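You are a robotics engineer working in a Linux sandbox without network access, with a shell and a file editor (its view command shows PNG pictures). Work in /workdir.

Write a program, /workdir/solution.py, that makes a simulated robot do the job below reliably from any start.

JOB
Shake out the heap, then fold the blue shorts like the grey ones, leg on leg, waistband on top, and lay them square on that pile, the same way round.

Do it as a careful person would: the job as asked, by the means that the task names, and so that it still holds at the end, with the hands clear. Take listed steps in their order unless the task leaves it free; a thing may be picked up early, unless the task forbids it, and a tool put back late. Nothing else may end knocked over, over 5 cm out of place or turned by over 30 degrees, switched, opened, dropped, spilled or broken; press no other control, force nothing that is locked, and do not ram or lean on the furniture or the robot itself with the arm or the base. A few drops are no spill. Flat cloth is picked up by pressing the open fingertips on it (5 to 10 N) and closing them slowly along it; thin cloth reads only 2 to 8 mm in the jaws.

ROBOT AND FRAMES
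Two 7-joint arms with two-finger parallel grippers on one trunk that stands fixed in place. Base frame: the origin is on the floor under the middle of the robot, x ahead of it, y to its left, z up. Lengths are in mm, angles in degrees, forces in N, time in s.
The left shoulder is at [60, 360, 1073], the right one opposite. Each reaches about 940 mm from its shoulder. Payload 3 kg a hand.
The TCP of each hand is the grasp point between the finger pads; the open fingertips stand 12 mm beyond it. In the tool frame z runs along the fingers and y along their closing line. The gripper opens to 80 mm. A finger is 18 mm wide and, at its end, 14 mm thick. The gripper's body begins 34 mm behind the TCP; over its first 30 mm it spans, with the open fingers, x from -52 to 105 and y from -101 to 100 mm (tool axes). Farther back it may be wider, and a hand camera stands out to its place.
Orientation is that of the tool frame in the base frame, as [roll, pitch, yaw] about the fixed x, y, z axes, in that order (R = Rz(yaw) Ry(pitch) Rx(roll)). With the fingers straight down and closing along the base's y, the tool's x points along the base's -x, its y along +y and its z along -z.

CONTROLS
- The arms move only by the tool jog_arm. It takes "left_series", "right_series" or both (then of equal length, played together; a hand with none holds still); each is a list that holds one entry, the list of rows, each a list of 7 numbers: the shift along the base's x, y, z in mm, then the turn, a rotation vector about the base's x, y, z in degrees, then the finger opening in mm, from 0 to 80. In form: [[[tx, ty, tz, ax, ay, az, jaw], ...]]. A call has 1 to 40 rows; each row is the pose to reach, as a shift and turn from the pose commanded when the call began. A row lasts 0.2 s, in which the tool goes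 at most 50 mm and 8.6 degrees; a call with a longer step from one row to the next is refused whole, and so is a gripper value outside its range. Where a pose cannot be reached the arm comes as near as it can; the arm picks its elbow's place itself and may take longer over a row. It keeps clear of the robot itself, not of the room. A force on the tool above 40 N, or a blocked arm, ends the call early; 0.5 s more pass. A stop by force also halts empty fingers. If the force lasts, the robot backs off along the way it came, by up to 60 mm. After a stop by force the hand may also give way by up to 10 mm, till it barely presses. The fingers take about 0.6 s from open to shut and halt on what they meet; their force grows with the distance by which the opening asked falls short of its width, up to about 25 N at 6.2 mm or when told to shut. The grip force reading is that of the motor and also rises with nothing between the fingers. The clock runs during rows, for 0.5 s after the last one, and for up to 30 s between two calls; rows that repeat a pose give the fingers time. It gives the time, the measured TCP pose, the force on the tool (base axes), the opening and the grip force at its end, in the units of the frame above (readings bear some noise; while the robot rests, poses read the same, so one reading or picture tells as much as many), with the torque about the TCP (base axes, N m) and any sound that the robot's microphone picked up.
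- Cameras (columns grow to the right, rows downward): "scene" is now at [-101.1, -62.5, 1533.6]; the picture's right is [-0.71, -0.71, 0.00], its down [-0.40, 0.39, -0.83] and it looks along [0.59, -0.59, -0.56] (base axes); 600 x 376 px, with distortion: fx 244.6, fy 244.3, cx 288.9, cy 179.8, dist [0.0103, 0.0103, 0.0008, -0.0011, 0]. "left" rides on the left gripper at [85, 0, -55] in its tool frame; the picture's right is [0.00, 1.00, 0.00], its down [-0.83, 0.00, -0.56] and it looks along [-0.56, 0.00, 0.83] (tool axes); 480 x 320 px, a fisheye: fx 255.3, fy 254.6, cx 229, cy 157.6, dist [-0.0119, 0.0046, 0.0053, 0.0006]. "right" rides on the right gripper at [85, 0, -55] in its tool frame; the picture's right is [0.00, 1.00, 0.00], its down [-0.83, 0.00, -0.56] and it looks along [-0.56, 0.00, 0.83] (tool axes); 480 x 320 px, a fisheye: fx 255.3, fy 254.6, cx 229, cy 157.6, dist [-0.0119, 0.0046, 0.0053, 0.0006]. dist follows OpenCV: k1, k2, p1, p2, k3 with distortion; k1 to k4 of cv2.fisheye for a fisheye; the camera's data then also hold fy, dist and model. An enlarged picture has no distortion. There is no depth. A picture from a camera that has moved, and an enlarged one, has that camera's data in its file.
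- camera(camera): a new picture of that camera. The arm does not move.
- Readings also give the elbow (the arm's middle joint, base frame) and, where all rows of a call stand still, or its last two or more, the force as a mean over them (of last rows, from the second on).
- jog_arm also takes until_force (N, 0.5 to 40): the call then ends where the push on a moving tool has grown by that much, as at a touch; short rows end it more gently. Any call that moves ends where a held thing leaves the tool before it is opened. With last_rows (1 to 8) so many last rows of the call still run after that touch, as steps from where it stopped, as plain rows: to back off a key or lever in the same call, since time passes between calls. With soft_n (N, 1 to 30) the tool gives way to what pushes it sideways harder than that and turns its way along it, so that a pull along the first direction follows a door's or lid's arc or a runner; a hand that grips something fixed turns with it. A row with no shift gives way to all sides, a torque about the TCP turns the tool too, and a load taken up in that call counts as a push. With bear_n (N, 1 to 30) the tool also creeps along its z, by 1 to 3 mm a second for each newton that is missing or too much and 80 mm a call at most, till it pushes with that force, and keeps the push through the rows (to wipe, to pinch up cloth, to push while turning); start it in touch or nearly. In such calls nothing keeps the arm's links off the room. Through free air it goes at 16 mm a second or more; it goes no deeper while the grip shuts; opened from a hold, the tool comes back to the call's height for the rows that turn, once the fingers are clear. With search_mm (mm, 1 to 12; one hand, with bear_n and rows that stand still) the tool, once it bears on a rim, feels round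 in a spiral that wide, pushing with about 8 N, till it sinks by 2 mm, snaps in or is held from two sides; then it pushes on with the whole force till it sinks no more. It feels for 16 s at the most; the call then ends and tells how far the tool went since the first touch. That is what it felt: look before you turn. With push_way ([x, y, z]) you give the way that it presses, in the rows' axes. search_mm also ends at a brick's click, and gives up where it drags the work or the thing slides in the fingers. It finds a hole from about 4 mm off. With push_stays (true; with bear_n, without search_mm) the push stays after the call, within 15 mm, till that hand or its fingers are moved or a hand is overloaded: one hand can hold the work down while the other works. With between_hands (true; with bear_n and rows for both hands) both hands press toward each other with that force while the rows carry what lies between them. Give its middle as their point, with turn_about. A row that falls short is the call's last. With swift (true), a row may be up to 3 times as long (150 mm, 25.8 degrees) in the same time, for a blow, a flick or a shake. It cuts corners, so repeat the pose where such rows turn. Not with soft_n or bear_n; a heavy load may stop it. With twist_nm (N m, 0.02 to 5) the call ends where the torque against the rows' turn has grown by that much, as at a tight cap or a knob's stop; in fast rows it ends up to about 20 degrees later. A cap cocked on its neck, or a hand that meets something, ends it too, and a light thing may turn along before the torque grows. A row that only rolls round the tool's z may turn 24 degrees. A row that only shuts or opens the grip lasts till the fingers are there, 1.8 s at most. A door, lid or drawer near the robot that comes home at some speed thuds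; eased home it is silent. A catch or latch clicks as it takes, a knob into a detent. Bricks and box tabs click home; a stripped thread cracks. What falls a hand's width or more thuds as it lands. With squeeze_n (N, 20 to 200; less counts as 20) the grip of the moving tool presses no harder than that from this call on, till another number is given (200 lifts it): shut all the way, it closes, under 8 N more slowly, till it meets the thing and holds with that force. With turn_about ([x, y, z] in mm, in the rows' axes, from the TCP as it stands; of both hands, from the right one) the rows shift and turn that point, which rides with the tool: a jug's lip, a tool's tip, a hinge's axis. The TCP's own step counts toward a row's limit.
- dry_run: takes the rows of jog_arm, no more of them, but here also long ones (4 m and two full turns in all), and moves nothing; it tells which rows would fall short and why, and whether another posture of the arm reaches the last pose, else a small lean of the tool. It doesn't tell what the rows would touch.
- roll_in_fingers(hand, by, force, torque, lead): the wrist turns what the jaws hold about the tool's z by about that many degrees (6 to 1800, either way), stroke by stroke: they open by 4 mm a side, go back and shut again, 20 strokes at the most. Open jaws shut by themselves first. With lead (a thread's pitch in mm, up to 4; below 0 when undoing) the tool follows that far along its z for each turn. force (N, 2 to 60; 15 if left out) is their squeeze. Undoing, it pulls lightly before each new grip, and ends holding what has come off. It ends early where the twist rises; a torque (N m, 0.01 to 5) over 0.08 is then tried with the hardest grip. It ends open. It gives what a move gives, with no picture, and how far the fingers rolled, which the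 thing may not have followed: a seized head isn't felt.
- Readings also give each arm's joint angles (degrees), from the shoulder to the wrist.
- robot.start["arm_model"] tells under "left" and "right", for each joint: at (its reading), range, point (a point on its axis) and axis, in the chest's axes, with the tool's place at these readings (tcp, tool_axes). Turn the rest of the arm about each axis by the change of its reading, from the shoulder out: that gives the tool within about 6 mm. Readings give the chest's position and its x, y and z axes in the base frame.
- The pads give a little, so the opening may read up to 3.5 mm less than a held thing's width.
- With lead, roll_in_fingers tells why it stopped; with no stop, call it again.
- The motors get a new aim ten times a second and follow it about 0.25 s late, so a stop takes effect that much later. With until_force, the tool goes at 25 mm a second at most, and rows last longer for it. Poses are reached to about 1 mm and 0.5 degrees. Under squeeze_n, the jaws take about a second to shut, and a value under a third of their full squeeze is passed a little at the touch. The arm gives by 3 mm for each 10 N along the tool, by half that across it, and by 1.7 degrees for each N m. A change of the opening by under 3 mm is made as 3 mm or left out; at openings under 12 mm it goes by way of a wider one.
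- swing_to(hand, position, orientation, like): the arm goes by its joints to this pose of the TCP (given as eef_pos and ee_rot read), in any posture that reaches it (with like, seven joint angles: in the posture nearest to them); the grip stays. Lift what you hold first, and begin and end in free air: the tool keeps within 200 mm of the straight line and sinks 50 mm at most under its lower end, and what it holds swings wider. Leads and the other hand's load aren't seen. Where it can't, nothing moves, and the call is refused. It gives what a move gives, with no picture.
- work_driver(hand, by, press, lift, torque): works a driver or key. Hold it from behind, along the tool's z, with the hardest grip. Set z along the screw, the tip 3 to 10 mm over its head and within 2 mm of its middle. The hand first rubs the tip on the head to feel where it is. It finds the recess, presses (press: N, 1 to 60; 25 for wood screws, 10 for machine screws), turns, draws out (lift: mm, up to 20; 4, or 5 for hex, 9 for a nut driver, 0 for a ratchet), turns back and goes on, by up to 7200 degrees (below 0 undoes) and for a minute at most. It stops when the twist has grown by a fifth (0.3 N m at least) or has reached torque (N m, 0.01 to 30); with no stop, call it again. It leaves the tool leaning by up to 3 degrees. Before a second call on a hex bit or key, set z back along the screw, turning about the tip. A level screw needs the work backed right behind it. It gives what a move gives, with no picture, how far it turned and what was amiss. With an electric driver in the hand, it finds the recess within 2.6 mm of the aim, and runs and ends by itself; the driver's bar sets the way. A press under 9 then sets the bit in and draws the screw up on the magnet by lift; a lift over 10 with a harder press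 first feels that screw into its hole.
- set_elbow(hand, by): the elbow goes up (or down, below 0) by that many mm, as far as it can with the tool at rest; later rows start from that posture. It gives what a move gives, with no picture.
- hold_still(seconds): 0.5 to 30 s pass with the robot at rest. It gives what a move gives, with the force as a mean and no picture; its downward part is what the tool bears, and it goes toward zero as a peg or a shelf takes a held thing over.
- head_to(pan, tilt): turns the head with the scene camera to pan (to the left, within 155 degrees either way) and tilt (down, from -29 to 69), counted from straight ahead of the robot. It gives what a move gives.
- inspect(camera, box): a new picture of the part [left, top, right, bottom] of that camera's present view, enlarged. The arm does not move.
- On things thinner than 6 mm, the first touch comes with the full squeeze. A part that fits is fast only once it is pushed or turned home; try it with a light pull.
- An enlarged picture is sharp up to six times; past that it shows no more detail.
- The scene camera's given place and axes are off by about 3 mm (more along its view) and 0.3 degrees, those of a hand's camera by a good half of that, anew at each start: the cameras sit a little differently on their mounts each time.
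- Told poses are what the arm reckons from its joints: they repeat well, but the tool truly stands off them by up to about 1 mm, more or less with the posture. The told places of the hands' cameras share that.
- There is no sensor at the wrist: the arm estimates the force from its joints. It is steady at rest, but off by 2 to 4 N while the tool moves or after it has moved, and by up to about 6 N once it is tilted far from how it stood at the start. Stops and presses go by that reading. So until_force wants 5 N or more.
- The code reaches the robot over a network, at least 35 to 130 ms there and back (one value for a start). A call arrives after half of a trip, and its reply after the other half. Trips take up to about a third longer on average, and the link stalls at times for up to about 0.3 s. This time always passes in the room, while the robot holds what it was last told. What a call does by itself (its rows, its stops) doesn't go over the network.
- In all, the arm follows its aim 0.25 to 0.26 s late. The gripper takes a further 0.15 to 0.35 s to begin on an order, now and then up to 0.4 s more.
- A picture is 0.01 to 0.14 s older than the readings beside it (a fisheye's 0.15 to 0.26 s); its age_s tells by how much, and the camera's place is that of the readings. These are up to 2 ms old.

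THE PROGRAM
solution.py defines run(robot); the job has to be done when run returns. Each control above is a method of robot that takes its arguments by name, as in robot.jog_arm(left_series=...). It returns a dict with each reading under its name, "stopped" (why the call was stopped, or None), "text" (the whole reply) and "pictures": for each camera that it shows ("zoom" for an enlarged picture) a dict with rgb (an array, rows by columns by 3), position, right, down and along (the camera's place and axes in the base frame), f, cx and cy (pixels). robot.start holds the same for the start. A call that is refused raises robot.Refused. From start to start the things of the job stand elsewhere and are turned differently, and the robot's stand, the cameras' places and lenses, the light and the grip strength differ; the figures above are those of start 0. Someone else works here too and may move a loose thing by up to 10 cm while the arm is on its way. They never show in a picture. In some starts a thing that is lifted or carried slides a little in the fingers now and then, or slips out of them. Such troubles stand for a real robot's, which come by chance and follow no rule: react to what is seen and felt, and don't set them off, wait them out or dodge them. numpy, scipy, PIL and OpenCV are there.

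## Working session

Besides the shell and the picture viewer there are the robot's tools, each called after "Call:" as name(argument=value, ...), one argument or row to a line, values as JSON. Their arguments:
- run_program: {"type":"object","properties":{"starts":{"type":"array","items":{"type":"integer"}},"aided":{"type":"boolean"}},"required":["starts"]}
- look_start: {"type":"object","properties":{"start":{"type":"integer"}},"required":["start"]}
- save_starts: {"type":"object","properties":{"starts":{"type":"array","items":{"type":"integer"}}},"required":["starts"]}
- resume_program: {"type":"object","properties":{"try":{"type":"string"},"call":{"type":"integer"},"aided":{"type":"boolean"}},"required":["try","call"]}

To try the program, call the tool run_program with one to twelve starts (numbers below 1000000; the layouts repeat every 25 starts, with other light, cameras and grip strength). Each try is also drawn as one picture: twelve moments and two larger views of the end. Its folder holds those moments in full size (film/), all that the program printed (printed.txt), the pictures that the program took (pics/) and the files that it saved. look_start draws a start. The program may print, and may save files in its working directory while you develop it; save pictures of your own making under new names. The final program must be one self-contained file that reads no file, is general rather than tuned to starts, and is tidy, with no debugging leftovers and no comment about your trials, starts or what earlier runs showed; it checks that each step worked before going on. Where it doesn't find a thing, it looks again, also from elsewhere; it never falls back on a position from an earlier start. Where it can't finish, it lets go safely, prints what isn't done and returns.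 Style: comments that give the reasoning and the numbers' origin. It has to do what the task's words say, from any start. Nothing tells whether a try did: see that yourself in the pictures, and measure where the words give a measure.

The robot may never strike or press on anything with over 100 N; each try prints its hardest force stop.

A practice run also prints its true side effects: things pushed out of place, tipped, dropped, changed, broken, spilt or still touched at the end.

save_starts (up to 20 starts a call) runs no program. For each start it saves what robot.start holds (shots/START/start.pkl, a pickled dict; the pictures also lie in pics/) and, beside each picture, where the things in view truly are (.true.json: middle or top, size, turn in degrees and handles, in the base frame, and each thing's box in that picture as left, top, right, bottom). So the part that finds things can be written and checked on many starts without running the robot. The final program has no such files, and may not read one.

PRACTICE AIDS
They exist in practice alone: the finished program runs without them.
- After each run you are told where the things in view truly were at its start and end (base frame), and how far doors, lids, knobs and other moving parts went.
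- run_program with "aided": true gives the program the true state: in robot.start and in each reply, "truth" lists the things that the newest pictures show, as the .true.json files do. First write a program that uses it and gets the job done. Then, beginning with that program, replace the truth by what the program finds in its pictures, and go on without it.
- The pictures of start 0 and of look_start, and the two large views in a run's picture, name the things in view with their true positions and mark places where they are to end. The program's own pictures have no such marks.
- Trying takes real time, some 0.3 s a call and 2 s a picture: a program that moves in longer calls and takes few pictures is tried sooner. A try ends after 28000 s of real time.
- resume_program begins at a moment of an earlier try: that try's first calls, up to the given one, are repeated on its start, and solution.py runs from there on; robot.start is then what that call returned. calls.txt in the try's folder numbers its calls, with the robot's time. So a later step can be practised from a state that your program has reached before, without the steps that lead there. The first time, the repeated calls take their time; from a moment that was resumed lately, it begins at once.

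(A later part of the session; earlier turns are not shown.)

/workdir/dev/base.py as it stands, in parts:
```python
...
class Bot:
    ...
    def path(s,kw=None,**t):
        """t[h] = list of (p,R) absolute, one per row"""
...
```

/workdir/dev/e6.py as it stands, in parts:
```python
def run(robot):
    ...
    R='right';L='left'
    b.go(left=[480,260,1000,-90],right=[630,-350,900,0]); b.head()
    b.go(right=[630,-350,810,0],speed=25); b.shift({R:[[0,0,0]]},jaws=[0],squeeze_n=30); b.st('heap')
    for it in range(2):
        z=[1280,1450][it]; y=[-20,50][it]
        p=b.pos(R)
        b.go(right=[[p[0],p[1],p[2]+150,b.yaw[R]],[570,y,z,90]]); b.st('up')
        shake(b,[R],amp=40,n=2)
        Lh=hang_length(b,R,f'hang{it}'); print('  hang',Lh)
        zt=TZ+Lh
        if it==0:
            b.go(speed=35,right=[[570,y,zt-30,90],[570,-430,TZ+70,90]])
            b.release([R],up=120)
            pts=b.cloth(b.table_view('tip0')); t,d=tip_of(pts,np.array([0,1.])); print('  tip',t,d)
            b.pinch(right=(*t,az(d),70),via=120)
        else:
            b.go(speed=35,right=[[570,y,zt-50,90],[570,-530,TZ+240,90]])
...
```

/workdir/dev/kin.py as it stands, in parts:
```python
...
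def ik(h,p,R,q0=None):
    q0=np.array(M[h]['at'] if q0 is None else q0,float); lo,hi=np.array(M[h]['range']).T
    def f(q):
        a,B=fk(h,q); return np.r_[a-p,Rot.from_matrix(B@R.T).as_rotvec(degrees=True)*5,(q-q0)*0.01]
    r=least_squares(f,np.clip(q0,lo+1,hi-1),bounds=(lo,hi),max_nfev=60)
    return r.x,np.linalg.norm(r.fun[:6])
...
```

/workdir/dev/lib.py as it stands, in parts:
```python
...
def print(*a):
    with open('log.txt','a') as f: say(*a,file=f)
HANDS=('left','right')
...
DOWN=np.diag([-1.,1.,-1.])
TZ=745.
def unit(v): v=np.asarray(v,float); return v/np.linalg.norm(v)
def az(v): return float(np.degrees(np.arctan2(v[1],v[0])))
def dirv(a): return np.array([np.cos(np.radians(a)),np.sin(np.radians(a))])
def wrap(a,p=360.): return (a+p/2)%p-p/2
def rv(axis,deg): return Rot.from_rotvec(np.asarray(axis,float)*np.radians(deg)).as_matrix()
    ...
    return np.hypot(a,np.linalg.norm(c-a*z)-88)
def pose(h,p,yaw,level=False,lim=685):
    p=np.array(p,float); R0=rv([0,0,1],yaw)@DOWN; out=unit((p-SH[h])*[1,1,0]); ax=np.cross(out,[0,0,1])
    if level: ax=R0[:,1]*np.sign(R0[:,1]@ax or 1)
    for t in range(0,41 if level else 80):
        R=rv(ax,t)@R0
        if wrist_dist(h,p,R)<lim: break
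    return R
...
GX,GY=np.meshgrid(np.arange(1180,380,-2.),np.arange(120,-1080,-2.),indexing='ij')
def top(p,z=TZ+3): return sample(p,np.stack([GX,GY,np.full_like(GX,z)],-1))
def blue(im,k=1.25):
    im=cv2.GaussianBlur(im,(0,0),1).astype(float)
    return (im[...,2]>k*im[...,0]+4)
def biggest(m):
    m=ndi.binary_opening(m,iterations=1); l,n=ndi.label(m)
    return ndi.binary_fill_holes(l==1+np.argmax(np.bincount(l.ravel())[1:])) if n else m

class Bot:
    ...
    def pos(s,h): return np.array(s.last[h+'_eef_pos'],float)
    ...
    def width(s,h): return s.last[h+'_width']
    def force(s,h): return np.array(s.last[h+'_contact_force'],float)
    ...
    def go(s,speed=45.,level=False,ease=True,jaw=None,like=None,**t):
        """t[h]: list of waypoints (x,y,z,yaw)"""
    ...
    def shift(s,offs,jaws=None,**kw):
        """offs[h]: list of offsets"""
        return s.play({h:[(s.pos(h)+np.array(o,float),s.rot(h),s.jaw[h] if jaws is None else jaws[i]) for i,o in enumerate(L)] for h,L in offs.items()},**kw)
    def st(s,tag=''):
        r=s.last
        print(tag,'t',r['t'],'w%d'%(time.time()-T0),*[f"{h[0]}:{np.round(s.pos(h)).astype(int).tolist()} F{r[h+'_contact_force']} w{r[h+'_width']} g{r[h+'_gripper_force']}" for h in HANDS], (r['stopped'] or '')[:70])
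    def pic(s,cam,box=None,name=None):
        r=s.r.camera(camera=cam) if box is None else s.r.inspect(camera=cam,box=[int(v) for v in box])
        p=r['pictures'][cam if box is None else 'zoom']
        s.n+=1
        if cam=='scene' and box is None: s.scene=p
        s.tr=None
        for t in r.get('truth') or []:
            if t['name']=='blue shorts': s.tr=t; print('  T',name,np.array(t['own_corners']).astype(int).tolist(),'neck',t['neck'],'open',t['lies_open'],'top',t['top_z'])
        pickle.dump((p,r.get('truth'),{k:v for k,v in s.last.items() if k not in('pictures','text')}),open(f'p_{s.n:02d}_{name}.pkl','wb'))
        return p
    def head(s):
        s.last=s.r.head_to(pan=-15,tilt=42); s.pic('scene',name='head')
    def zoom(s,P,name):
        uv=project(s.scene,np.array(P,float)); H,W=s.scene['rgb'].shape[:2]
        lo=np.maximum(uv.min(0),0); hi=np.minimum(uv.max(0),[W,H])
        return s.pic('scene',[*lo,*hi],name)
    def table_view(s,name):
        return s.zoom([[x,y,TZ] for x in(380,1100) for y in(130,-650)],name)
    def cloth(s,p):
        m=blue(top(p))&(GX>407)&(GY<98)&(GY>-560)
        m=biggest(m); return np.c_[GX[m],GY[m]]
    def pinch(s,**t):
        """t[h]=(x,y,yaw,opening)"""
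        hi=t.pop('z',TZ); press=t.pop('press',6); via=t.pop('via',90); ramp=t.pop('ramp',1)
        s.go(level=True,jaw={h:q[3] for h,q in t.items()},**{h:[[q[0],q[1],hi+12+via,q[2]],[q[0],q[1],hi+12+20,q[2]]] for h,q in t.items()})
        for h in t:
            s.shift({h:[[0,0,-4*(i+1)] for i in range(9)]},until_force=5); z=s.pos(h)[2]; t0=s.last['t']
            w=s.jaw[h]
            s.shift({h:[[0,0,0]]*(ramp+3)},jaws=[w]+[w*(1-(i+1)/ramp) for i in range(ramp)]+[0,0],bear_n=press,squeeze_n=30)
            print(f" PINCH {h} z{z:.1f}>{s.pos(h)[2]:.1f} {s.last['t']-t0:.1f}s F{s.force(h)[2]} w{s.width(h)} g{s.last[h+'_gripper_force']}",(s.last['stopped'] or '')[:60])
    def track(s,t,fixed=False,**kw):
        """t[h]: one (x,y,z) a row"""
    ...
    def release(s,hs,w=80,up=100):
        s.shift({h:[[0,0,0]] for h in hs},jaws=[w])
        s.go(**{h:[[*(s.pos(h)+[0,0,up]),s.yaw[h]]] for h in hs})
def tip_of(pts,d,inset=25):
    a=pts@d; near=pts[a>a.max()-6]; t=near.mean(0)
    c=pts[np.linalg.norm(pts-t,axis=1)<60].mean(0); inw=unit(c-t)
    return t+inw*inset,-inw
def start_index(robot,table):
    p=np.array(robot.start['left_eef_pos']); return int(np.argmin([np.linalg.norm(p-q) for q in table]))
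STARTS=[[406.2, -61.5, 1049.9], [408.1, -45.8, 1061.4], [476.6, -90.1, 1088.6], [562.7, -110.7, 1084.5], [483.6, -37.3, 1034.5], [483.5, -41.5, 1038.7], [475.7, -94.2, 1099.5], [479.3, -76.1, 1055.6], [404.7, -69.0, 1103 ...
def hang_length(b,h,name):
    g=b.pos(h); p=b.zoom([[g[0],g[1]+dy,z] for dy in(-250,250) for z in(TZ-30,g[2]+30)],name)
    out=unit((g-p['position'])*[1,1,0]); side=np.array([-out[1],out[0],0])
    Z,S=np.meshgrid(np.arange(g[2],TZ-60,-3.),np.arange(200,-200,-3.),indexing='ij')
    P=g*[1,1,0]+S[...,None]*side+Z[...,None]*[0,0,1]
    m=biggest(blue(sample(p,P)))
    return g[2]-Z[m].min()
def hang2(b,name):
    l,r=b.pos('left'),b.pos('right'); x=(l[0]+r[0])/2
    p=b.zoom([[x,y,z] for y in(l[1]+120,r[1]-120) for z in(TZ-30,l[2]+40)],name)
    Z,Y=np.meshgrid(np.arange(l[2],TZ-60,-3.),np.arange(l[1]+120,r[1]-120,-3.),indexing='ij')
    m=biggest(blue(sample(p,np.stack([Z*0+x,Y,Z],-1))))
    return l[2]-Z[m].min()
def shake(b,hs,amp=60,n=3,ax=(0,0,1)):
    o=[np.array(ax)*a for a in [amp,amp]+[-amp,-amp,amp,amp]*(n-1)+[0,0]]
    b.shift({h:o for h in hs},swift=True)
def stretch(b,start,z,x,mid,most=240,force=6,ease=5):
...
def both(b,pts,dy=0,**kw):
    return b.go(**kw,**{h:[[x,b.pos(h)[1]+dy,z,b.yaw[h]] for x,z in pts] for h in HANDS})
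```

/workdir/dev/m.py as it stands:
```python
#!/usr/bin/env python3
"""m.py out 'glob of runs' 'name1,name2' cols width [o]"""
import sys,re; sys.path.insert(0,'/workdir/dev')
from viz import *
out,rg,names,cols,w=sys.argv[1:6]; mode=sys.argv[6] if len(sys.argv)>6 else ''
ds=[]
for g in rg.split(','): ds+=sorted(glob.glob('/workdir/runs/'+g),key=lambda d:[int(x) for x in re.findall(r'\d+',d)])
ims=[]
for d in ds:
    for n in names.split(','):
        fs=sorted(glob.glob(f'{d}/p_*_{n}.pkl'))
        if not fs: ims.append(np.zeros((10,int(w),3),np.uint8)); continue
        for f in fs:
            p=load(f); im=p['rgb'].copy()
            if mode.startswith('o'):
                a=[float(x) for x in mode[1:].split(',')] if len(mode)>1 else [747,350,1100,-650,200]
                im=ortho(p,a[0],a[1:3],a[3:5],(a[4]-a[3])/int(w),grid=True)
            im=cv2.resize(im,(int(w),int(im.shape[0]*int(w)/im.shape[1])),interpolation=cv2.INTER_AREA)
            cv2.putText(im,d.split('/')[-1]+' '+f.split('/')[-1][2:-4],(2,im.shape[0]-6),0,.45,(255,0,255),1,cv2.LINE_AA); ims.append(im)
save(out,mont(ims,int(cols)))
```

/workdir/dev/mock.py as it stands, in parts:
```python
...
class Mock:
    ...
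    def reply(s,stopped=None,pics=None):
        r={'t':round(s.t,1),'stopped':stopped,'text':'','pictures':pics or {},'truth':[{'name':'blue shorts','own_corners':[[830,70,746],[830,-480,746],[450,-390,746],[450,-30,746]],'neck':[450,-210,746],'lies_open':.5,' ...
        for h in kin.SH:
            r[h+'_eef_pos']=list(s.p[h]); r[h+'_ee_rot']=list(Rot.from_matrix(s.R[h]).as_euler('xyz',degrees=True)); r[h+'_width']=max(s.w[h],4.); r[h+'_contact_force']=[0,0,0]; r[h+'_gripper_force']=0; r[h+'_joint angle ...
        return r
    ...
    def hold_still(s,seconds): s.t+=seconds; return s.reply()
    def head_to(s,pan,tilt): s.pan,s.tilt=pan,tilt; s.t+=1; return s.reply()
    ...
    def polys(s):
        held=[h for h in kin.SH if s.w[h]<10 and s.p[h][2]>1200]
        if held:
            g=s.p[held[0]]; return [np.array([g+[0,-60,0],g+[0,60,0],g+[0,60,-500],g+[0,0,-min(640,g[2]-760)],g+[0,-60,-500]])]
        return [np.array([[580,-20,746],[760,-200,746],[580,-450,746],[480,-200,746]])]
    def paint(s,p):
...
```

```bash
cd /workdir && python3 dev/m.py v1.png '009_start7,009_start10,009_start0,009_start2' diag,hem,waist,wh,flat 5 380 && cat runs/009_start7/log.txt && ls runs/009_start7 runs/009_start7/film && cat shots/0/pics/*scene*.true.json
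```

```text
variant 7
  T head [[583, -344, 746], [589, -461, 746], [697, -476, 748], [724, -326, 748]] neck [652.0, -431.0, 746.0] open 0.18 top 863.0
heap t 10.0 w74 l:[480, 260, 1000] F[0.0, -1.0, -0.2] w79.9 g0.1 r:[630, -350, 811] F[0.9, -0.5, 0.9] w10.7 g26.0 
up t 14.0 w141 l:[480, 260, 1000] F[1.2, -0.3, -0.5] w79.9 g0.2 r:[571, -20, 1279] F[0.1, -0.5, -5.1] w9.6 g25.5 
  T hang0 [[548, -125, 904], [628, -44, 1095], [625, 12, 1096], [528, -12, 909]] neck [552.0, 54.0, 1040.0] open 0.12 top 1301.0
  hang 420.0
  T tip0 [[556, -206, 746], [627, -355, 752], [655, -309, 763], [531, -107, 753]] neck [603.0, -226.0, 784.0] open 0.27 top 824.0
  tip [ 541.44070442 -133.88500418] [-0.01762818  0.99984461]
 PINCH right z761.1>760.3 4.4s F6.6 w3.0 g27.8 
up t 38.5 w406 l:[480, 260, 1000] F[-0.8, -0.7, 0.2] w79.9 g0.0 r:[570, 49, 1447] F[-1.5, 0.1, -3.4] w3.0 g27.6 
  T hang1 [[522, 61, 992], [531, -60, 824], [575, 153, 1142], [559, 79, 1431]] neck [517.0, 115.0, 1238.0] open 0.13 top 1458.0
  hang 675.0
  T tip1 [[520, -206, 762], [470, -92, 747], [581, -318, 824], [555, -501, 971]] neck [505.0, -395.0, 819.0] open 0.32 top 994.0
  tip [478.48418702 -99.54114738] [0.04920395 0.99878875]
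 PINCH left z760.4>760.6 4.3s F7.2 w5.9 g36.0 
lifted t 60.0 w628 l:[479, 26, 1216] F[-1.0, -1.6, -2.0] w5.9 g26.2 r:[480, -445, 1220] F[-0.2, 0.5, -3.0] w3.0 g27.0 
taut t 63.6 w674 l:[479, 90, 1216] F[-0.7, -4.9, -1.0] w5.9 g26.4 r:[480, -510, 1220] F[-0.4, 5.3, -1.7] w3.0 g27.9 stopped in row 15 (right hand): the force on the tool changed by as mu
  span 470 599.9
shaken t 66.8 w704 l:[479, 85, 1215] F[0.5, -4.1, -0.9] w5.9 g26.8 r:[480, -505, 1221] F[-0.8, 4.6, -1.0] w3.0 g28.0 
  T diag [[412, -308, 848], [482, 96, 1206], [420, -288, 1007], [497, -476, 1195]] neck [488.0, -383.0, 1022.0] open 0.18 top 1229.0
  depth 456.0
laid t 71.7 w766 l:[820, 80, 801] F[-0.9, -2.9, 0.3] w5.9 g25.5 r:[821, -510, 800] F[-0.6, 2.3, -1.0] w3.0 g27.8 
  T tip2 [[563, -297, 746], [825, 90, 792], [665, -294, 790], [836, -480, 776]] neck [685.0, -389.0, 754.0] open 0.42 top 813.0
  tip [ 557.57134072 -300.21943735] [-0.99999649 -0.00265108]
 PINCH right z760.1>760.2 5.1s F6.3 w5.5 g27.1 
lifted t 89.3 w965 l:[480, 17, 1220] F[0.0, -0.5, -1.9] w5.9 g25.5 r:[478, -437, 1217] F[0.3, 0.3, -2.3] w5.2 g24.8 
taut t 94.0 w1007 l:[480, 104, 1219] F[0.3, -3.7, -1.8] w5.9 g25.9 r:[479, -526, 1216] F[-0.8, 3.9, -1.0] w5.2 g24.4 stopped in row 20 (right hand): the force on the tool changed by as mu
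  span 453.3464362655657 630.2
shaken t 97.0 w1034 l:[480, 100, 1219] F[0.3, -4.1, -0.6] w5.9 g26.2 r:[479, -521, 1216] F[-0.3, 3.7, -1.7] w5.2 g24.7 
  T hem [[484, -518, 1202], [477, 110, 1210], [444, -27, 960], [450, -340, 862]] neck [453.0, -165.0, 897.0] open 0.17 top 1232.0
  depth 435.0
laid t 102.1 w1080 l:[840, 80, 792] F[-1.1, -3.8, -0.5] w5.9 g25.7 r:[839, -542, 791] F[-1.2, 3.1, 0.6] w5.2 g24.1 
  T waistR [[877, -501, 766], [890, 79, 763], [646, -33, 780], [595, -368, 749]] neck [592.0, -191.0, 747.0] open 0.55 top 803.0
  T waistRz [[877, -501, 766], [890, 79, 763], [646, -33, 780], [595, -368, 749]] neck [592.0, -191.0, 747.0] open 0.55 top 803.0
  T waist [[877, -501, 766], [890, 79, 763], [646, -33, 780], [595, -368, 749]] neck [592.0, -191.0, 747.0] open 0.55 top 803.0
 PINCH left z761.3>760.4 3.2s F6.0 w7.0 g33.6 
 PINCH right z762.6>763.0 4.5s F6.2 w4.4 g24.5 
lifted t 130.9 w1268 l:[480, -60, 1269] F[-0.8, -1.0, -2.6] w6.7 g31.2 r:[479, -360, 1267] F[-0.8, 1.2, -2.0] w4.1 g23.8 
taut t 132.9 w1284 l:[480, -36, 1270] F[-0.6, -4.6, -1.1] w6.7 g31.7 r:[480, -383, 1268] F[-0.2, 5.4, -0.3] w3.7 g22.5 stopped in row 7 (left hand): the force on the tool changed by as much
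  span 300 346.6
shaken t 136.1 w1307 l:[480, -39, 1269] F[0.0, -2.5, -1.0] w6.3 g31.1 r:[479, -380, 1268] F[-1.0, 2.3, -2.6] w3.7 g22.1 
  T wh [[465, -382, 903], [473, -30, 828], [470, -35, 1284], [468, -371, 1204]] neck [458.0, -176.0, 1204.0] open 0.15 top 1284.0
  depth 516.0
laid t 145.9 w1387 l:[441, -39, 775] F[0.3, -2.0, -1.1] w6.3 g30.4 r:[441, -381, 775] F[0.0, 1.1, 0.0] w3.7 g21.8 
  T flat [[788, -471, 770], [763, -42, 746], [425, -27, 770], [494, -376, 755]] neck [498.0, -178.0, 746.0] open 0.71 top 786.0
runs/009_start7:
calls.txt
film
film.png
log.txt
p_01_head.pkl
p_02_hang0.pkl
p_03_tip0.pkl
p_04_hang1.pkl
p_05_tip1.pkl
p_06_diag.pkl
p_07_tip2.pkl
p_08_hem.pkl
p_09_waistR.pkl
p_10_waistRz.pkl
p_11_waist.pkl
p_12_wh.pkl
p_13_flat.pkl
pics
printed.txt
solution.py

runs/009_start7/film:
00_0s.png
01_10s.png
02_22s.png
03_34s.png
04_47s.png
05_60s.png
06_78s.png
07_94s.png
08_109s.png
09_122s.png
10_139s.png
11_157s.png
{"time_s": 0.0, "things": [{"name": "blue shorts", "centre": [632.0, -355.0, 778.0], "corners": [[750.0, -423.0, 756.0], [674.0, -243.0, 746.0], [543.0, -286.0, 779.0], [574.0, -481.0, 771.0]], "top_z": 863.0, "own_corners": [[583.0, -344.0, 746.0], [589.0, -461.0, 746.0], [697.0, -476.0, 748.0], [724.0, -326.0, 748.0]], "lies_open": 0.18, "neck": [652.0, -431.0, 746.0], "box": [185, 213, 247, 256]}, {"name": "folded grey shorts", "centre": [623.0, -720.0, 769.0], "size": [317.0, 278.0, 16.0], "yaw": -83.0, "tilt": 0, "foot_top_z": [761.0, 777.0], "box": [238, 185, 315, 227]}]}
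```

View /workdir/v1.png

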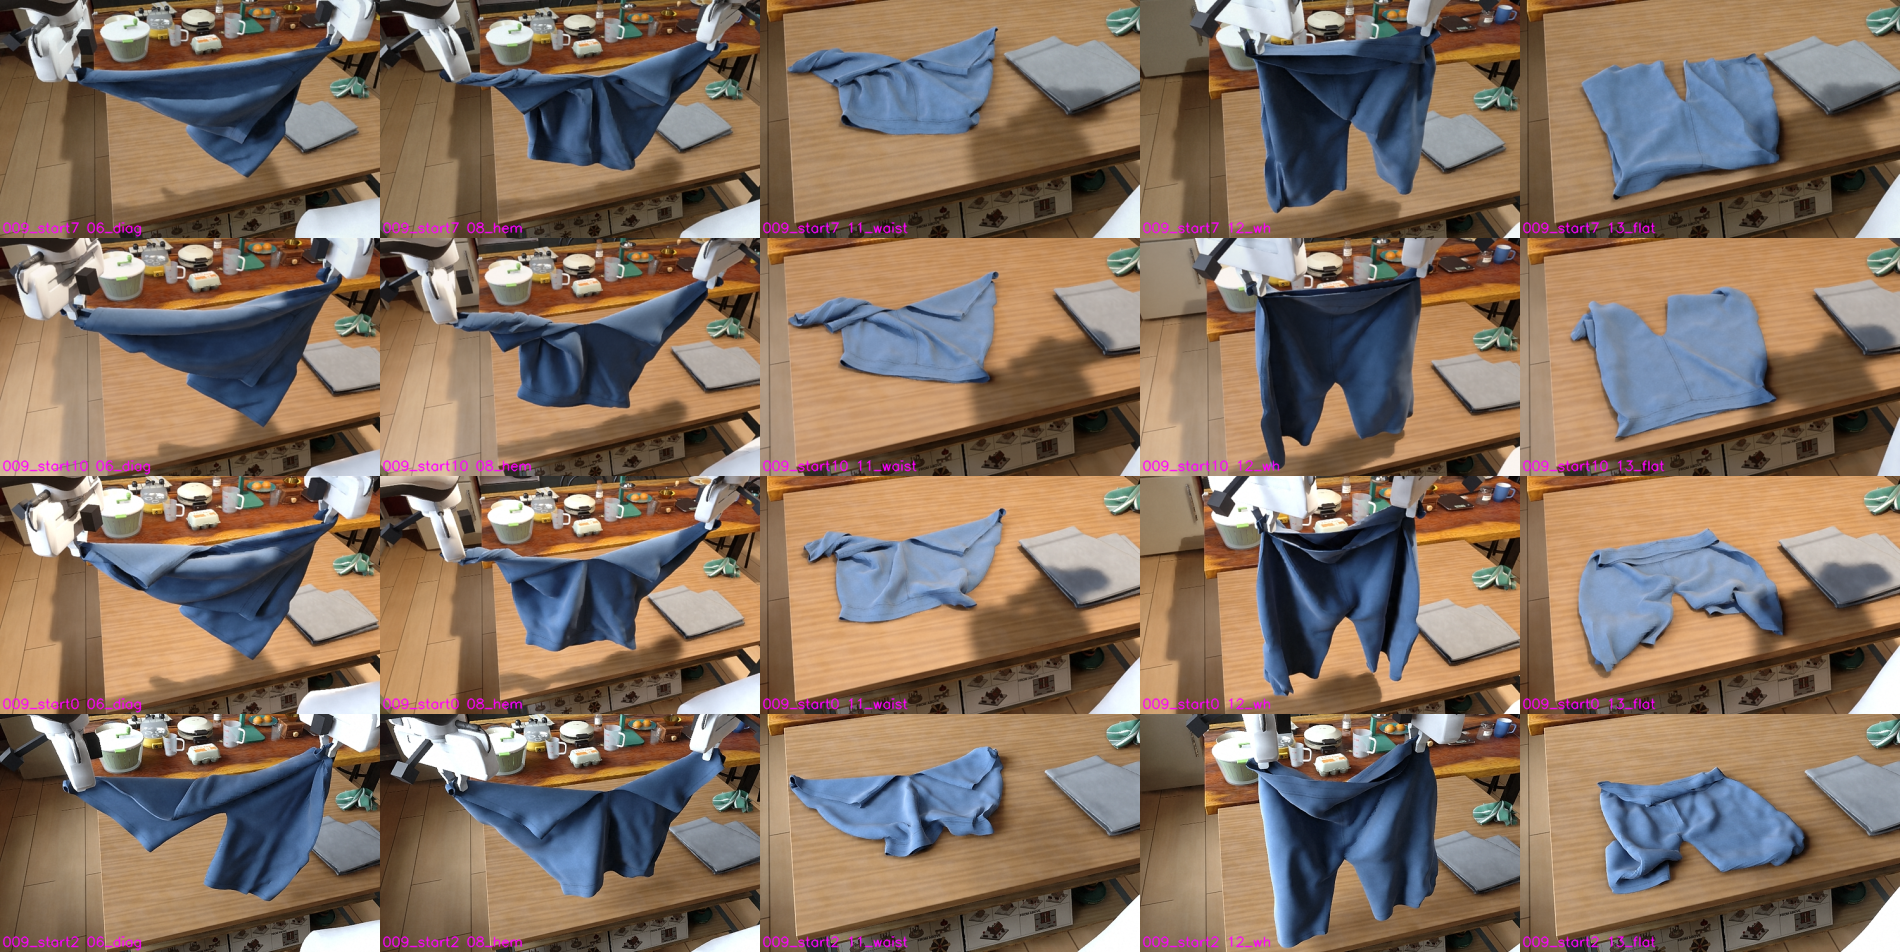

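View /workdir/start0/pics/000_scene.png

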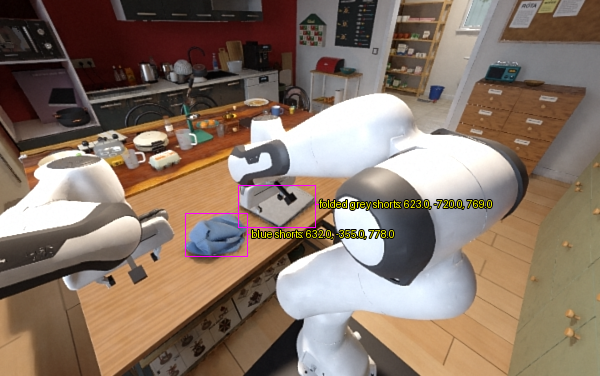

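```bash
cd /workdir && python3 dev/m.py v1.png '009_start*' wh 4 470 && cut -c1-150 runs/009_start10/calls.txt | sed -n '1,6p;68,100p'; cat runs/009_start10/printed.txt | head -20
```

```text
1 3.4 s jog_arm
2 4.5 s head_to
3 4.6 s camera
4 6.3 s jog_arm
5 9.1 s jog_arm
6 13.1 s jog_arm
10 open 0.7
```

View /workdir/v1.png

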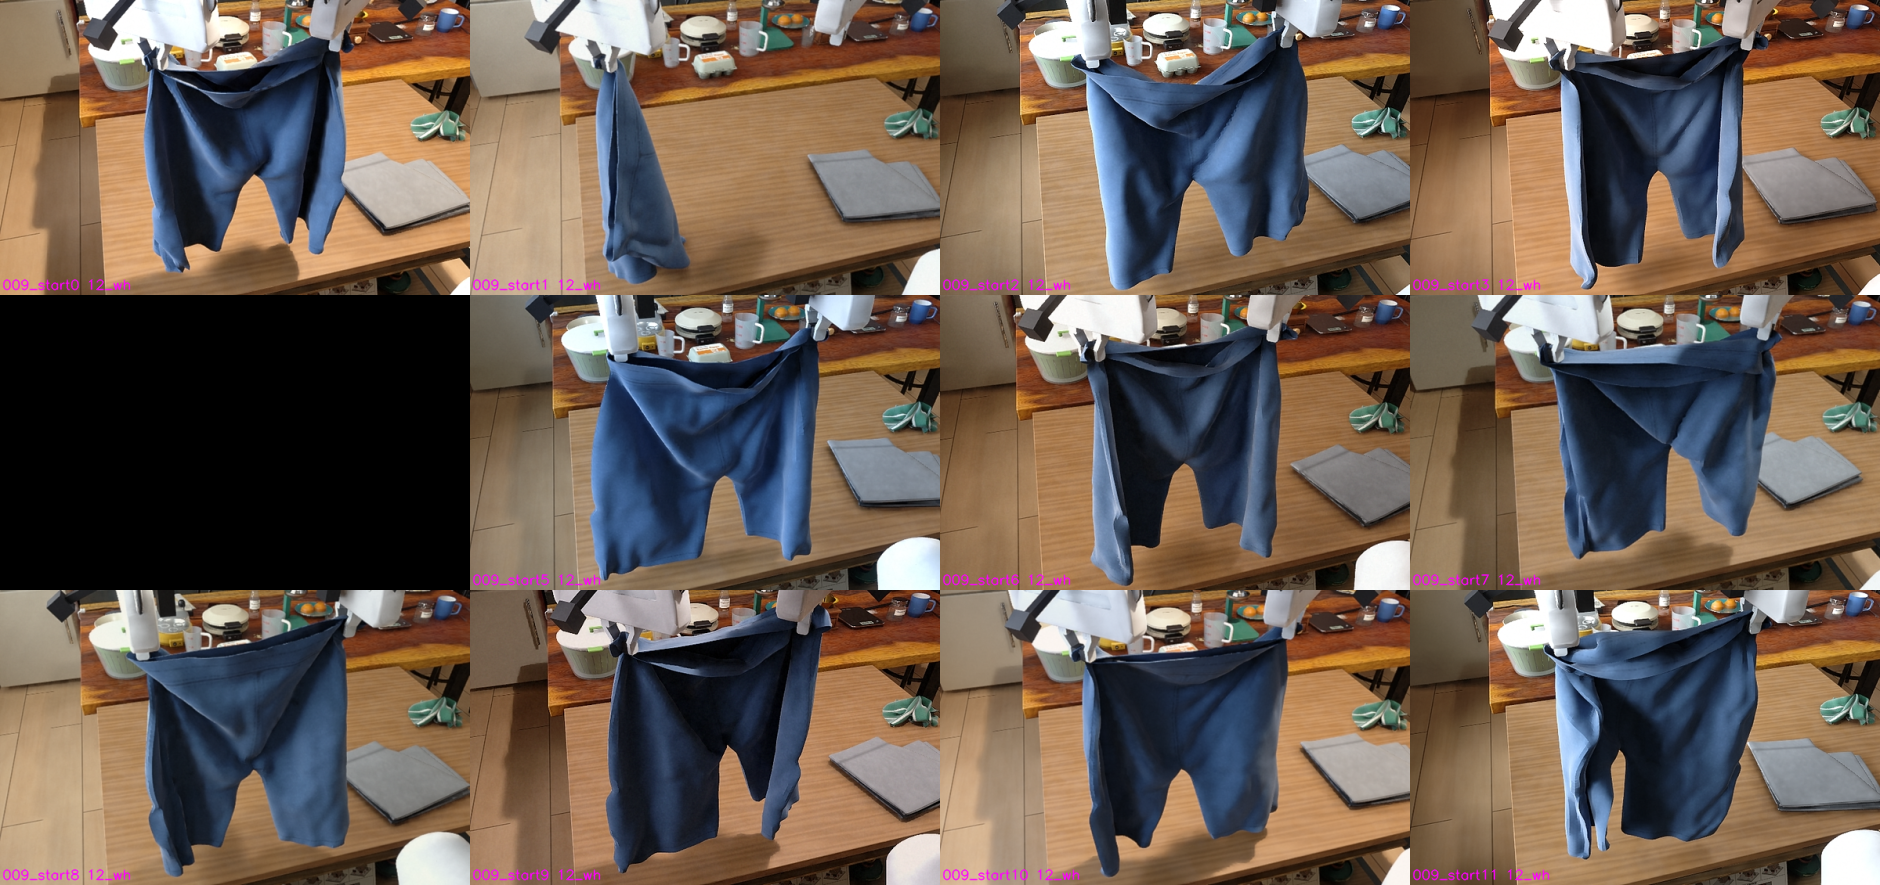

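```bash
cd /workdir && wc -l runs/009_start10/calls.txt && tail -14 runs/009_start5/calls.txt && cat > solution.py <<'E'
import time
def run(robot):
    print(time.strftime('%H:%M:%S'), robot.start['t'], list(robot.start.get('pictures',{})), 'arm_model' in robot.start)
    robot.hold_still(seconds=1)
    print(time.strftime('%H:%M:%S'))
E
```

```text
65 runs/009_start10/calls.txt
47 114.7 s jog_arm
48 114.8 s inspect
49 118.6 s jog_arm
50 120.4 s jog_arm
51 122.2 s jog_arm
52 124.0 s jog_arm
53 126.6 s jog_arm
54 130.2 s jog_arm
55 132.4 s jog_arm
56 133.4 s jog_arm
57 135.8 s jog_arm
58 135.9 s inspect
59 145.0 s jog_arm
60 145.1 s inspect
```

Call:
resume_program(
  try="009_start10",
  call=5,
)

```text
start 10: the program ran to its end; ended at 11 s after 1 calls; force stops 0; side effects: wash shorts is still touched; picture: runs/010_start10/film.png
truly, at the start (base frame, mm): blue shorts middle [632.0, -355.0, 778.0], its own corners (two of the hem, then the upper outer ends) [[583.0, -344.0, 746.0], [589.0, -461.0, 746.0], [697.0, -476.0, 748.0], [724.0, -326.0, 748.0]], the middle of its top edge [652.0, -431.0, 746.0], 18% lying open
truly, at the end (base frame, mm): blue shorts middle [633.0, -354.0, 771.0], its own corners (two of the hem, then the upper outer ends) [[583.0, -344.0, 746.0], [592.0, -464.0, 746.0], [700.0, -477.0, 749.0], [724.0, -326.0, 748.0]], the middle of its top edge [653.0, -432.0, 747.0], 18% lying open
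06:49:39 9.1 [] True
06:49:53
```

Call:
resume_program(
  try="009_start5",
  call=5,
)

```text
start 5: the program ran to its end; ended at 12 s after 1 calls; force stops 0; side effects: wash shorts is still touched; picture: runs/011_start5/film.png
truly, at the start (base frame, mm): blue shorts middle [632.0, -355.0, 778.0], its own corners (two of the hem, then the upper outer ends) [[583.0, -344.0, 746.0], [589.0, -461.0, 746.0], [697.0, -476.0, 748.0], [724.0, -326.0, 748.0]], the middle of its top edge [652.0, -431.0, 746.0], 18% lying open
truly, at the end (base frame, mm): blue shorts middle [633.0, -356.0, 771.0], its own corners (two of the hem, then the upper outer ends) [[583.0, -344.0, 746.0], [591.0, -464.0, 747.0], [699.0, -477.0, 749.0], [724.0, -326.0, 748.0]], the middle of its top edge [653.0, -432.0, 746.0], 18% lying open; blade board middle [730.0, -363.0, 415.0], turned -90.0 degrees; folded grey shorts middle [630.0, -800.0, 769.0], turned -100.0 degrees; folded grey shorts middle [623.0, -805.0, 753.0], turned -103.0 degrees
06:51:49 10.3 [] True
06:52:02
```

```bash
cd /workdir && python3 - <<'E'
s=open('dev/lib.py').read()
s=s.replace('''def pose(h,p,yaw,level=False,lim=685):
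    p=np.array(p,float); R0=rv([0,0,1],yaw)@DOWN; out''','''LEAN={'left':np.zeros(2),'right':np.zeros(2)}
def pose(h,p,yaw,level=False,lim=690):
    p=np.array(p,float); R0=Rot.from_rotvec([-LEAN[h][1],LEAN[h][0],0],degrees=True).as_matrix()@rv([0,0,1],yaw)@DOWN; out''')
s=s.replace("""            if t['name']=='blue shorts':""","""            if t['name']=='folded grey shorts' and t['centre'][2]>762: s.pile=t
            if t['name']=='blue shorts':""")
s=s.replace("""        for h in t:
            s.shift({h:[[0,0,-4*(i+1)] for i in range(9)]},until_force=5); z=s.pos(h)[2]; t0=s.last['t']
            w=s.jaw[h]
            s.shift({h:[[0,0,0]]*(ramp+3)},jaws=[w]+[w*(1-(i+1)/ramp) for i in range(ramp)]+[0,0],bear_n=press,squeeze_n=30)
            print(f" PINCH {h} z{z:.1f}>{s.pos(h)[2]:.1f} {s.last['t']-t0:.1f}s F{s.force(h)[2]} w{s.width(h)} g{s.last[h+'_gripper_force']}",(s.last['stopped'] or '')[:60])
""","""        for h in t: s.close(h,press)
    def close(s,h,press=6):
        w=s.jaw[h]
        for again in range(3):
            s.shift({h:[[0,0,-4*(i+1)] for i in range(11)]},until_force=5); z=s.pos(h)[2]; t0=s.last['t']
            s.shift({h:[[0,0,0]]*4},jaws=[w,0,0,0],bear_n=press,squeeze_n=30)
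            print(f" PINCH {h} z{z:.1f}>{s.pos(h)[2]:.1f} {s.last['t']-t0:.1f}s F{s.force(h)[2]} w{s.width(h)} g{s.last[h+'_gripper_force']}",(s.last['stopped'] or '')[:60])
            if s.width(h)<25: break
            s.shift({h:[[0,0,max(2,z+10-s.pos(h)[2])]]},jaws=[w])
""")
open('dev/lib.py','w').write(s)
E
cat > dev/e7.py <<'E'
R='right';L='left'
def unfold(b,k):
    b.go(left=[480,260,1000,-90],right=[630,-350,900,0]); b.head()
    b.go(right=[630,-350,810,0],speed=25); b.shift({R:[[0,0,0]]},jaws=[0],squeeze_n=30); b.st('heap')
    for it in range(2):
        z=[1280,1450][it]; y=[-20,50][it]
        p=b.pos(R)
        b.go(right=[[p[0],p[1],p[2]+150,b.yaw[R]],[570,y,z,90]]); b.st('up')
        shake(b,[R],amp=40,n=2)
        Lh=hang_length(b,R,f'hang{it}'); print('  hang',Lh)
        zt=TZ+Lh
        if it==0:
            b.go(speed=35,right=[[570,y,zt-30,90],[570,-430,TZ+70,90]])
            b.release([R],up=120)
            pts=b.cloth(b.table_view('tip0')); t,d=tip_of(pts,np.array([0,1.])); print('  tip',t,d)
            b.pinch(right=(*t,az(d),70),via=120)
        else:
            b.go(speed=35,right=[[570,y,zt-50,90],[570,-530,TZ+240,90]])
            pts=b.cloth(b.table_view('tip1')); t,d=tip_of(pts,np.array([0,1.])); print('  tip',t,d)
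            b.pinch(left=(*t,wrap(az(d)-90)-90,70))
    stretch(b,470,1220,480,-210)
    shake(b,HANDS,amp=40,n=2,ax=(.5,0,.85)); b.st('shaken')
    D=hang2(b,'diag'); print('  depth',D)
    both(b,[(410,TZ+D+10),(440,TZ+D-40),(820,TZ+55)],dy=80-b.pos(L)[1],speed=35); b.st('laid')
    pts=b.cloth(b.table_view('tip2')); t,d=tip_of(pts,np.array([-1,0.])); print('  tip',t,d)
    h=min(HANDS,key=lambda h:abs(b.pos(h)[1]-t[1]))
    b.release([h],up=100)
    b.pinch(**{h:(*t,wrap(az(d),180),70)},via=110)
    stretch(b,470,1250,520,-200,ease=[45,5][k%2])
    shake(b,HANDS,amp=40,n=2,ax=(.5,0,.85)); b.st('shaken')
    hang2(b,'hem'); D=[460,370][k%2]
    both(b,[(800,TZ+D+20),(770,TZ+D-70),(600,TZ+D-150),(450,TZ+120),(450,TZ+60)],dy=80-b.pos(L)[1],speed=35); b.st('laid')
    b.release(HANDS,up=100)
    b.go(left=[480,220,1000,-90],right=[480,-600,1000,90])
    b.table_view('waist')
def on_pile(b,u,v):
    a=b.pile['yaw']+90; return np.array(b.pile['centre'][:2])+u*dirv(a)+v*dirv(a+90)
def pile_view(b,name):
    c=on_pile(b,0,0); b.last=b.r.head_to(pan=-45,tilt=42); b.pic('scene',name='head2')
    return b.zoom([[c[0]+i,c[1]+j,TZ+30] for i in(-230,230) for j in(-230,230)],name)
def finish(b):
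    b.release([R],w=55,up=110); c=on_pile(b,0,0); a=b.pile['yaw']+90
    q=on_pile(b,-130,0); b.go(right=[*q,1060,a],jaw=80); b.pic(R,name='finalR')
    b.go(left=[480,260,1000,-90],right=[560,-280,1000,0]); pile_view(b,'final')
def run(robot):
    b=Bot(robot); k=start_index(robot,STARTS); print('variant',k); v=(k//2)%3
    unfold(b,k)
    if b.tr is None: return
    W=sorted(np.array(b.tr['own_corners'])[2:,:2],key=lambda p:-p[1]); e=unit(W[0]-W[1]); a=np.array([e[1],-e[0]])
    if np.linalg.norm(W[0]-W[1])<220: return
    b.pinch(**{h:(*(w-14*a+18*s*e),az(s*e),50) for h,w,s in((L,W[0],-1),(R,W[1],1))})
    stretch(b,290,1270,480,-190,most=90,ease=3)
    shake(b,HANDS,amp=40,n=2,ax=(.5,0,.85)); b.st('shaken')
    hang2(b,'wh')
    both(b,[(340,1250),(345,TZ+45)]); b.zoom([[x,y,z] for x in(330,600) for y in(150,-550) for z in(300,800)],'edge')
    if v==0:
        both(b,[(450,TZ+35),(760,TZ+35),(845,TZ+55)],speed=25); b.table_view('flat')
        both(b,[(600,1050),(345,1000),(345,TZ+45)])
    both(b,[(450,TZ+35),(690,TZ+35),(725,TZ+22)],speed=25,dy=5-b.pos(L)[1]); b.st('dragged')
    c,d=b.pos(L),b.pos(R); m=(c+d)/2; r=(c[1]-d[1])/2
    b.release([L],w=50,up=80); b.go(left=[560,260,1000,-90]); b.table_view('part')
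    y0=b.yaw[R]
    b.go(speed=30,right=[[m[0]-25*np.sin(t),m[1]-r*np.cos(t),TZ+26+.75*r*np.sin(t),y0-np.degrees(t)] for t in np.linspace(0,np.pi,9)[1:]]); b.st('folded')
    b.release([R],w=50,up=80); b.go(right=[620,-400,1000,90])
    p=b.table_view('wfold'); b.zoom([[x,y,TZ] for x in(560,820) for y in(90,-260)],'wfoldz')
    pts=b.cloth(p); far=pts[pts[:,0]>np.percentile(pts[:,0],99.5)-55]
    yl,yr=far[:,1].max(),far[:,1].min(); print('  band',yl,yr)
    def edge(y): return pts[np.abs(pts[:,1]-y)<6,0].max()
    if v==0:
        y=yr+.58*(yl-yr); LEAN[R]=np.array([6,0.]); b.pinch(right=(edge(y)-16,y,90,55)); LEAN[R]=np.zeros(2)
        a=b.pile['yaw']+90; far=on_pile(b,100,45)
        b.go(right=[[620,y,1000,90],[560,-250,1290,0],[560,-300,1290,a-90]]); shake(b,[R],amp=30,n=2); hang_length(b,R,'strip')
        Z=777
        b.go(speed=25,right=[[*on_pile(b,u,45),Z+z,a-90] for u,z in[(130,510),(110,440),(0,350),(-100,265),(-100,245),(0,170),(90,70),(116,38)]]); b.st('laid')
        return finish(b)
    LEAN[L]=np.array([5,12.]); LEAN[R]=np.array([5,-12.])
    b.pinch(left=(edge(yl-20)-16,yl-18,-90,55),right=(edge(yr+20)-16,yr+18,90,55))
    LEAN[L]=np.array([0,12.]); LEAN[R]=np.array([0,-12.])
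    stretch(b,150,1270,480,-130,most=50,ease=2)
    shake(b,HANDS,amp=40,n=2,ax=(.5,0,.85)); b.st('shaken'); hang2(b,'strip')
    both(b,[(340,1250),(345,TZ+45)]); b.zoom([[x,y,z] for x in(330,600) for y in(150,-550) for z in(300,800)],'edge2')
    X=835
    both(b,[(450,TZ+35),(750,TZ+35),(X,TZ+55)],speed=25); b.st('dragged'); b.table_view('stripflat')
    both(b,[(X-90,TZ+150),(X-250,TZ+220),(X-400,TZ+140),(X-490,TZ+35)],speed=30); b.st('crossed')
    b.release(HANDS,w=50,up=100); LEAN[L]=np.zeros(2); LEAN[R]=np.zeros(2)
    b.go(left=[480,260,1000,-90],right=[560,-450,1000,90])
    p=b.table_view('pack'); b.zoom([[x,y,TZ] for x in(330,700) for y in(110,-300)],'packz')
    m=biggest(blue(top(p,TZ+12))&(GX>407)&(GY>-560)); pts=np.c_[GX[m],GY[m]]
    a=b.pile['yaw']+90; Z=777
    if v==1:
        far=pts[pts[:,0]>np.percentile(pts[:,0],99.5)-50]; yl,yr=far[:,1].max(),far[:,1].min(); y=yr+128; print('  fold',yl,yr)
        LEAN[R]=np.array([8,0.]); b.pinch(right=(pts[np.abs(pts[:,1]-y)<6,0].max()-20,y,90,70),z=TZ+15); LEAN[R]=np.zeros(2)
        g=b.pos(R); b.go(speed=30,right=[[g[0]-60,y,TZ+180,90],[g[0]-100,y,1100,90],[560,-300,1110,a-90]]); hang_length(b,R,'packhang')
        b.go(speed=25,right=[[*on_pile(b,u,22),Z+z,a-90] for u,z in[(170,310),(150,245),(20,150),(-80,65),(-115,35)]]); b.st('laid')
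    else:
        t,d=tip_of(pts,unit([1,1]),30); print('  tip',t,d)
        b.pinch(right=(*t,az(d),75),z=TZ+15)
        g=b.pos(R); b.go(speed=30,right=[[g[0]-60,g[1]-60,TZ+200,45],[g[0]-80,g[1]-120,1190,45],[560,-300,1200,a-135]]); hang_length(b,R,'packhang')
        b.go(speed=25,right=[[*on_pile(b,u,u+22),Z+z,a-135] for u,z in[(150,420),(140,345),(20,200),(-80,80),(-116,35)]]); b.st('laid')
    finish(b)
E
cat dev/lib.py dev/e7.py > solution.py
sed -i "s/'lies_open':.5,'top_z':760}\]/'lies_open':.5,'top_z':760},{'name':'folded grey shorts','centre':[660,-790,769],'yaw':-85}]/; s/\[\[830,70,746\],\[830,-480,746\],\[450,-390,746\],\[450,-30,746\]\]/[[430,70,746],[430,-480,746],[750,-360,746],[750,0,746]]/" dev/mock.py
python3 - <<'E'
s=open('/workdir/dev/mock.py').read()
s=s.replace("        return [np.array([[580,-20,746]","        if s.n>48: return [np.array([[740,20,746],[740,-160,746],[420,-160,746],[420,80,746]])]\n        return [np.array([[580,-20,746]")
open('/workdir/dev/mock.py','w').write(s)
E
python3 dev/mock.py 0 3 4
```

```text
  MOCK unreachable right [715. -10. 823.] [164. -99. -85.  72. -99.  91. 119.] 18
  MOCK unreachable right [725.   5. 771.] [ 164.  -78. -120.   73.  -55.   60.  119.] 111
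  MOCK unreachable right [725.   5. 851.] [ 164.  -62. -125.   81.  -41.   58.  119.] 106
  MOCK unreachable right [716. -31. 864.] [ 164.  -66. -118.   78.  -56.   68.  119.] 35
  MOCK unreachable right [722. -49. 765.] [164. -99. -92.  67. -93.  88. -39.] 4
  MOCK unreachable right [722. -49. 753.] [164. -99. -93.  67. -92.  87. -39.] 5
total 190.8 87
  MOCK unreachable right [715. -10. 823.] [164. -99. -85.  72. -99.  91. 119.] 18
  MOCK unreachable right [725.   5. 771.] [ 164.  -78. -120.   73.  -55.   60.  119.] 111
  MOCK unreachable right [725.   5. 851.] [ 164.  -62. -125.   81.  -41.   58.  119.] 106
  MOCK unreachable right [716. -31. 864.] [ 164.  -66. -118.   78.  -56.   68.  119.] 35
  MOCK unreachable right [708. -28. 839.] [164. -92. -90.  70. -86.  93. -36.] 8
  MOCK unreachable right [708. -28. 780.] [164. -99. -90.  69. -92.  91. -37.] 10
  MOCK unreachable right [708. -28. 756.] [164. -99. -93.  69. -91.  87. -37.] 12
total 216.0000000000001 102
  MOCK unreachable right [715. -10. 823.] [164. -99. -85.  72. -99.  91. 119.] 18
  MOCK unreachable right [725.   5. 771.] [ 164.  -78. -120.   73.  -55.   60.  119.] 111
  MOCK unreachable right [725.   5. 851.] [ 164.  -62. -125.   81.  -41.   58.  119.] 106
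  MOCK unreachable right [716. -31. 864.] [ 164.  -66. -118.   78.  -56.   68.  119.] 35
  MOCK unreachable right [700.  -4. 792.] [164. -99. -90.  75. -99.  88.  17.] 3
  MOCK unreachable right [700.  -4. 780.] [164. -99. -91.  74. -98.  86.  17.] 4
  MOCK unreachable right [700.  -4. 756.] [164. -99. -94.  74. -98.  83.  17.] 6
  MOCK unreachable right [ 697. -721. 1005.] [-164.  -74.   91.   74.   75.   92.   72.] 4
  MOCK unreachable right [ 553. -894.  812.] [-164.  -99.   91.   98.  100.   82.   48.] 72
  MOCK unreachable right [ 553. -894.  885.] [-164.  -89.   90.   99.   91.   82.   47.] 72
  MOCK unreachable right [ 550. -883.  939.] [-164.  -79.   90.   98.   81.   81.   32.] 62
total 218.2000000000001 102
```

```bash
cd /workdir && python3 -c "
import sys; sys.path.insert(0,'dev')
import kin
for h in kin.M: print(h,kin.M[h]['range'],kin.M[h]['at'])
" && sed -i 's/y0-np.degrees(t)\]/y0-min(np.degrees(t),y0+72)]/' dev/e7.py && cat dev/lib.py dev/e7.py > solution.py && python3 dev/mock.py 0 3 4
```

```text
left [[-164.0, 164.0], [-99.0, 99.0], [-164.0, 164.0], [6.0, 174.0], [-164.0, 164.0], [-33.0, 179.0], [-209.0, 119.0]] [46.63, 0.83, 4.0, 120.74, -0.05, 58.46, 50.7]
right [[-164.0, 164.0], [-99.0, 99.0], [-164.0, 164.0], [6.0, 174.0], [-164.0, 164.0], [-33.0, 179.0], [-209.0, 119.0]] [-18.53, -37.96, 2.14, 159.12, 1.52, 58.82, -17.63]
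  MOCK unreachable right [715. -11. 824.] [164. -99. -85.  72. -99.  91. 119.] 14
  MOCK unreachable right [725.   5. 771.] [164. -99. -92.  69. -95.  82. 119.] 47
  MOCK unreachable right [725.   5. 851.] [164. -86. -98.  71. -81.  81. 119.] 47
  MOCK unreachable right [722. -49. 765.] [164. -99. -92.  67. -93.  88. -39.] 4
  MOCK unreachable right [722. -49. 753.] [164. -99. -93.  67. -92.  87. -39.] 5
total 190.20000000000002 87
  MOCK unreachable right [715. -11. 824.] [164. -99. -85.  72. -99.  91. 119.] 14
  MOCK unreachable right [725.   5. 771.] [164. -99. -92.  69. -95.  82. 119.] 47
  MOCK unreachable right [725.   5. 851.] [164. -86. -98.  71. -81.  81. 119.] 47
  MOCK unreachable right [708. -28. 839.] [164. -92. -90.  70. -86.  93. -36.] 8
  MOCK unreachable right [708. -28. 780.] [164. -99. -90.  69. -92.  91. -37.] 10
  MOCK unreachable right [708. -28. 756.] [164. -99. -93.  69. -91.  87. -37.] 12
total 215.40000000000012 102
  MOCK unreachable right [715. -11. 824.] [164. -99. -85.  72. -99.  91. 119.] 14
  MOCK unreachable right [725.   5. 771.] [164. -99. -92.  69. -95.  82. 119.] 47
  MOCK unreachable right [725.   5. 851.] [164. -86. -98.  71. -81.  81. 119.] 47
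  MOCK unreachable right [700.  -4. 792.] [164. -99. -90.  75. -99.  88.  17.] 3
  MOCK unreachable right [700.  -4. 780.] [164. -99. -91.  74. -98.  86.  17.] 4
  MOCK unreachable right [700.  -4. 756.] [164. -99. -94.  74. -98.  83.  17.] 6
  MOCK unreachable right [ 697. -721. 1005.] [-164.  -74.   91.   74.   75.   92.   72.] 4
  MOCK unreachable right [ 553. -894.  812.] [-164.  -99.   91.   98.  100.   82.   48.] 72
  MOCK unreachable right [ 553. -894.  885.] [-164.  -89.   90.   99.   91.   82.   47.] 72
  MOCK unreachable right [ 550. -883.  939.] [-164.  -79.   90.   98.   81.   81.   32.] 62
total 217.6000000000001 102
```

```bash
cd /workdir && sed -i 's/(q-q0)\*0.01\]/(q-q0)*0.002,q[2]*0.02]/; s/max_nfev=60/max_nfev=100/' dev/kin.py && python3 dev/mock.py 0 3 4
```

```text
  MOCK unreachable right [715. -11. 824.] [164. -99. -85.  72. -99.  91. 119.] 14
  MOCK unreachable right [725.   5. 771.] [164. -99. -92.  69. -95.  82. 119.] 47
  MOCK unreachable right [725.   5. 851.] [164. -86. -97.  71. -81.  81. 119.] 47
  MOCK unreachable right [722. -49. 765.] [164. -99. -92.  67. -93.  88. -39.] 4
  MOCK unreachable right [722. -49. 753.] [164. -99. -93.  67. -92.  87. -39.] 5
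  MOCK unreachable right [ 560. -290. 1290.] [ 164.  -93.  -15.   88. -112.  164.  119.] 15
  MOCK unreachable right [ 560. -300. 1260.] [ 164.  -99.  -14.   95. -127.  167.  119.] 52
  MOCK unreachable right [ 583. -345. 1290.] [ 164.  -95.  -11.   91. -131.  167.  119.] 6
total 190.20000000000002 87
  MOCK unreachable right [715. -11. 824.] [164. -99. -85.  72. -99.  91. 119.] 14
  MOCK unreachable right [725.   5. 771.] [164. -99. -92.  69. -95.  82. 119.] 47
  MOCK unreachable right [725.   5. 851.] [164. -86. -97.  71. -81.  81. 119.] 47
total 215.40000000000012 102
  MOCK unreachable right [715. -11. 824.] [164. -99. -85.  72. -99.  91. 119.] 14
  MOCK unreachable right [725.   5. 771.] [164. -99. -92.  69. -95.  82. 119.] 47
  MOCK unreachable right [725.   5. 851.] [164. -86. -97.  71. -81.  81. 119.] 47
  MOCK unreachable right [ 697. -721. 1005.] [-164.  -74.   91.   74.   76.   92.   71.] 4
  MOCK unreachable right [ 553. -894.  812.] [-164.  -99.   91.   98.  100.   82.   48.] 72
  MOCK unreachable right [ 553. -894.  885.] [-164.  -89.   90.   99.   91.   82.   47.] 72
  MOCK unreachable right [ 550. -883.  939.] [-164.  -79.   90.   98.   81.   81.   32.] 62
total 217.6000000000001 102
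```

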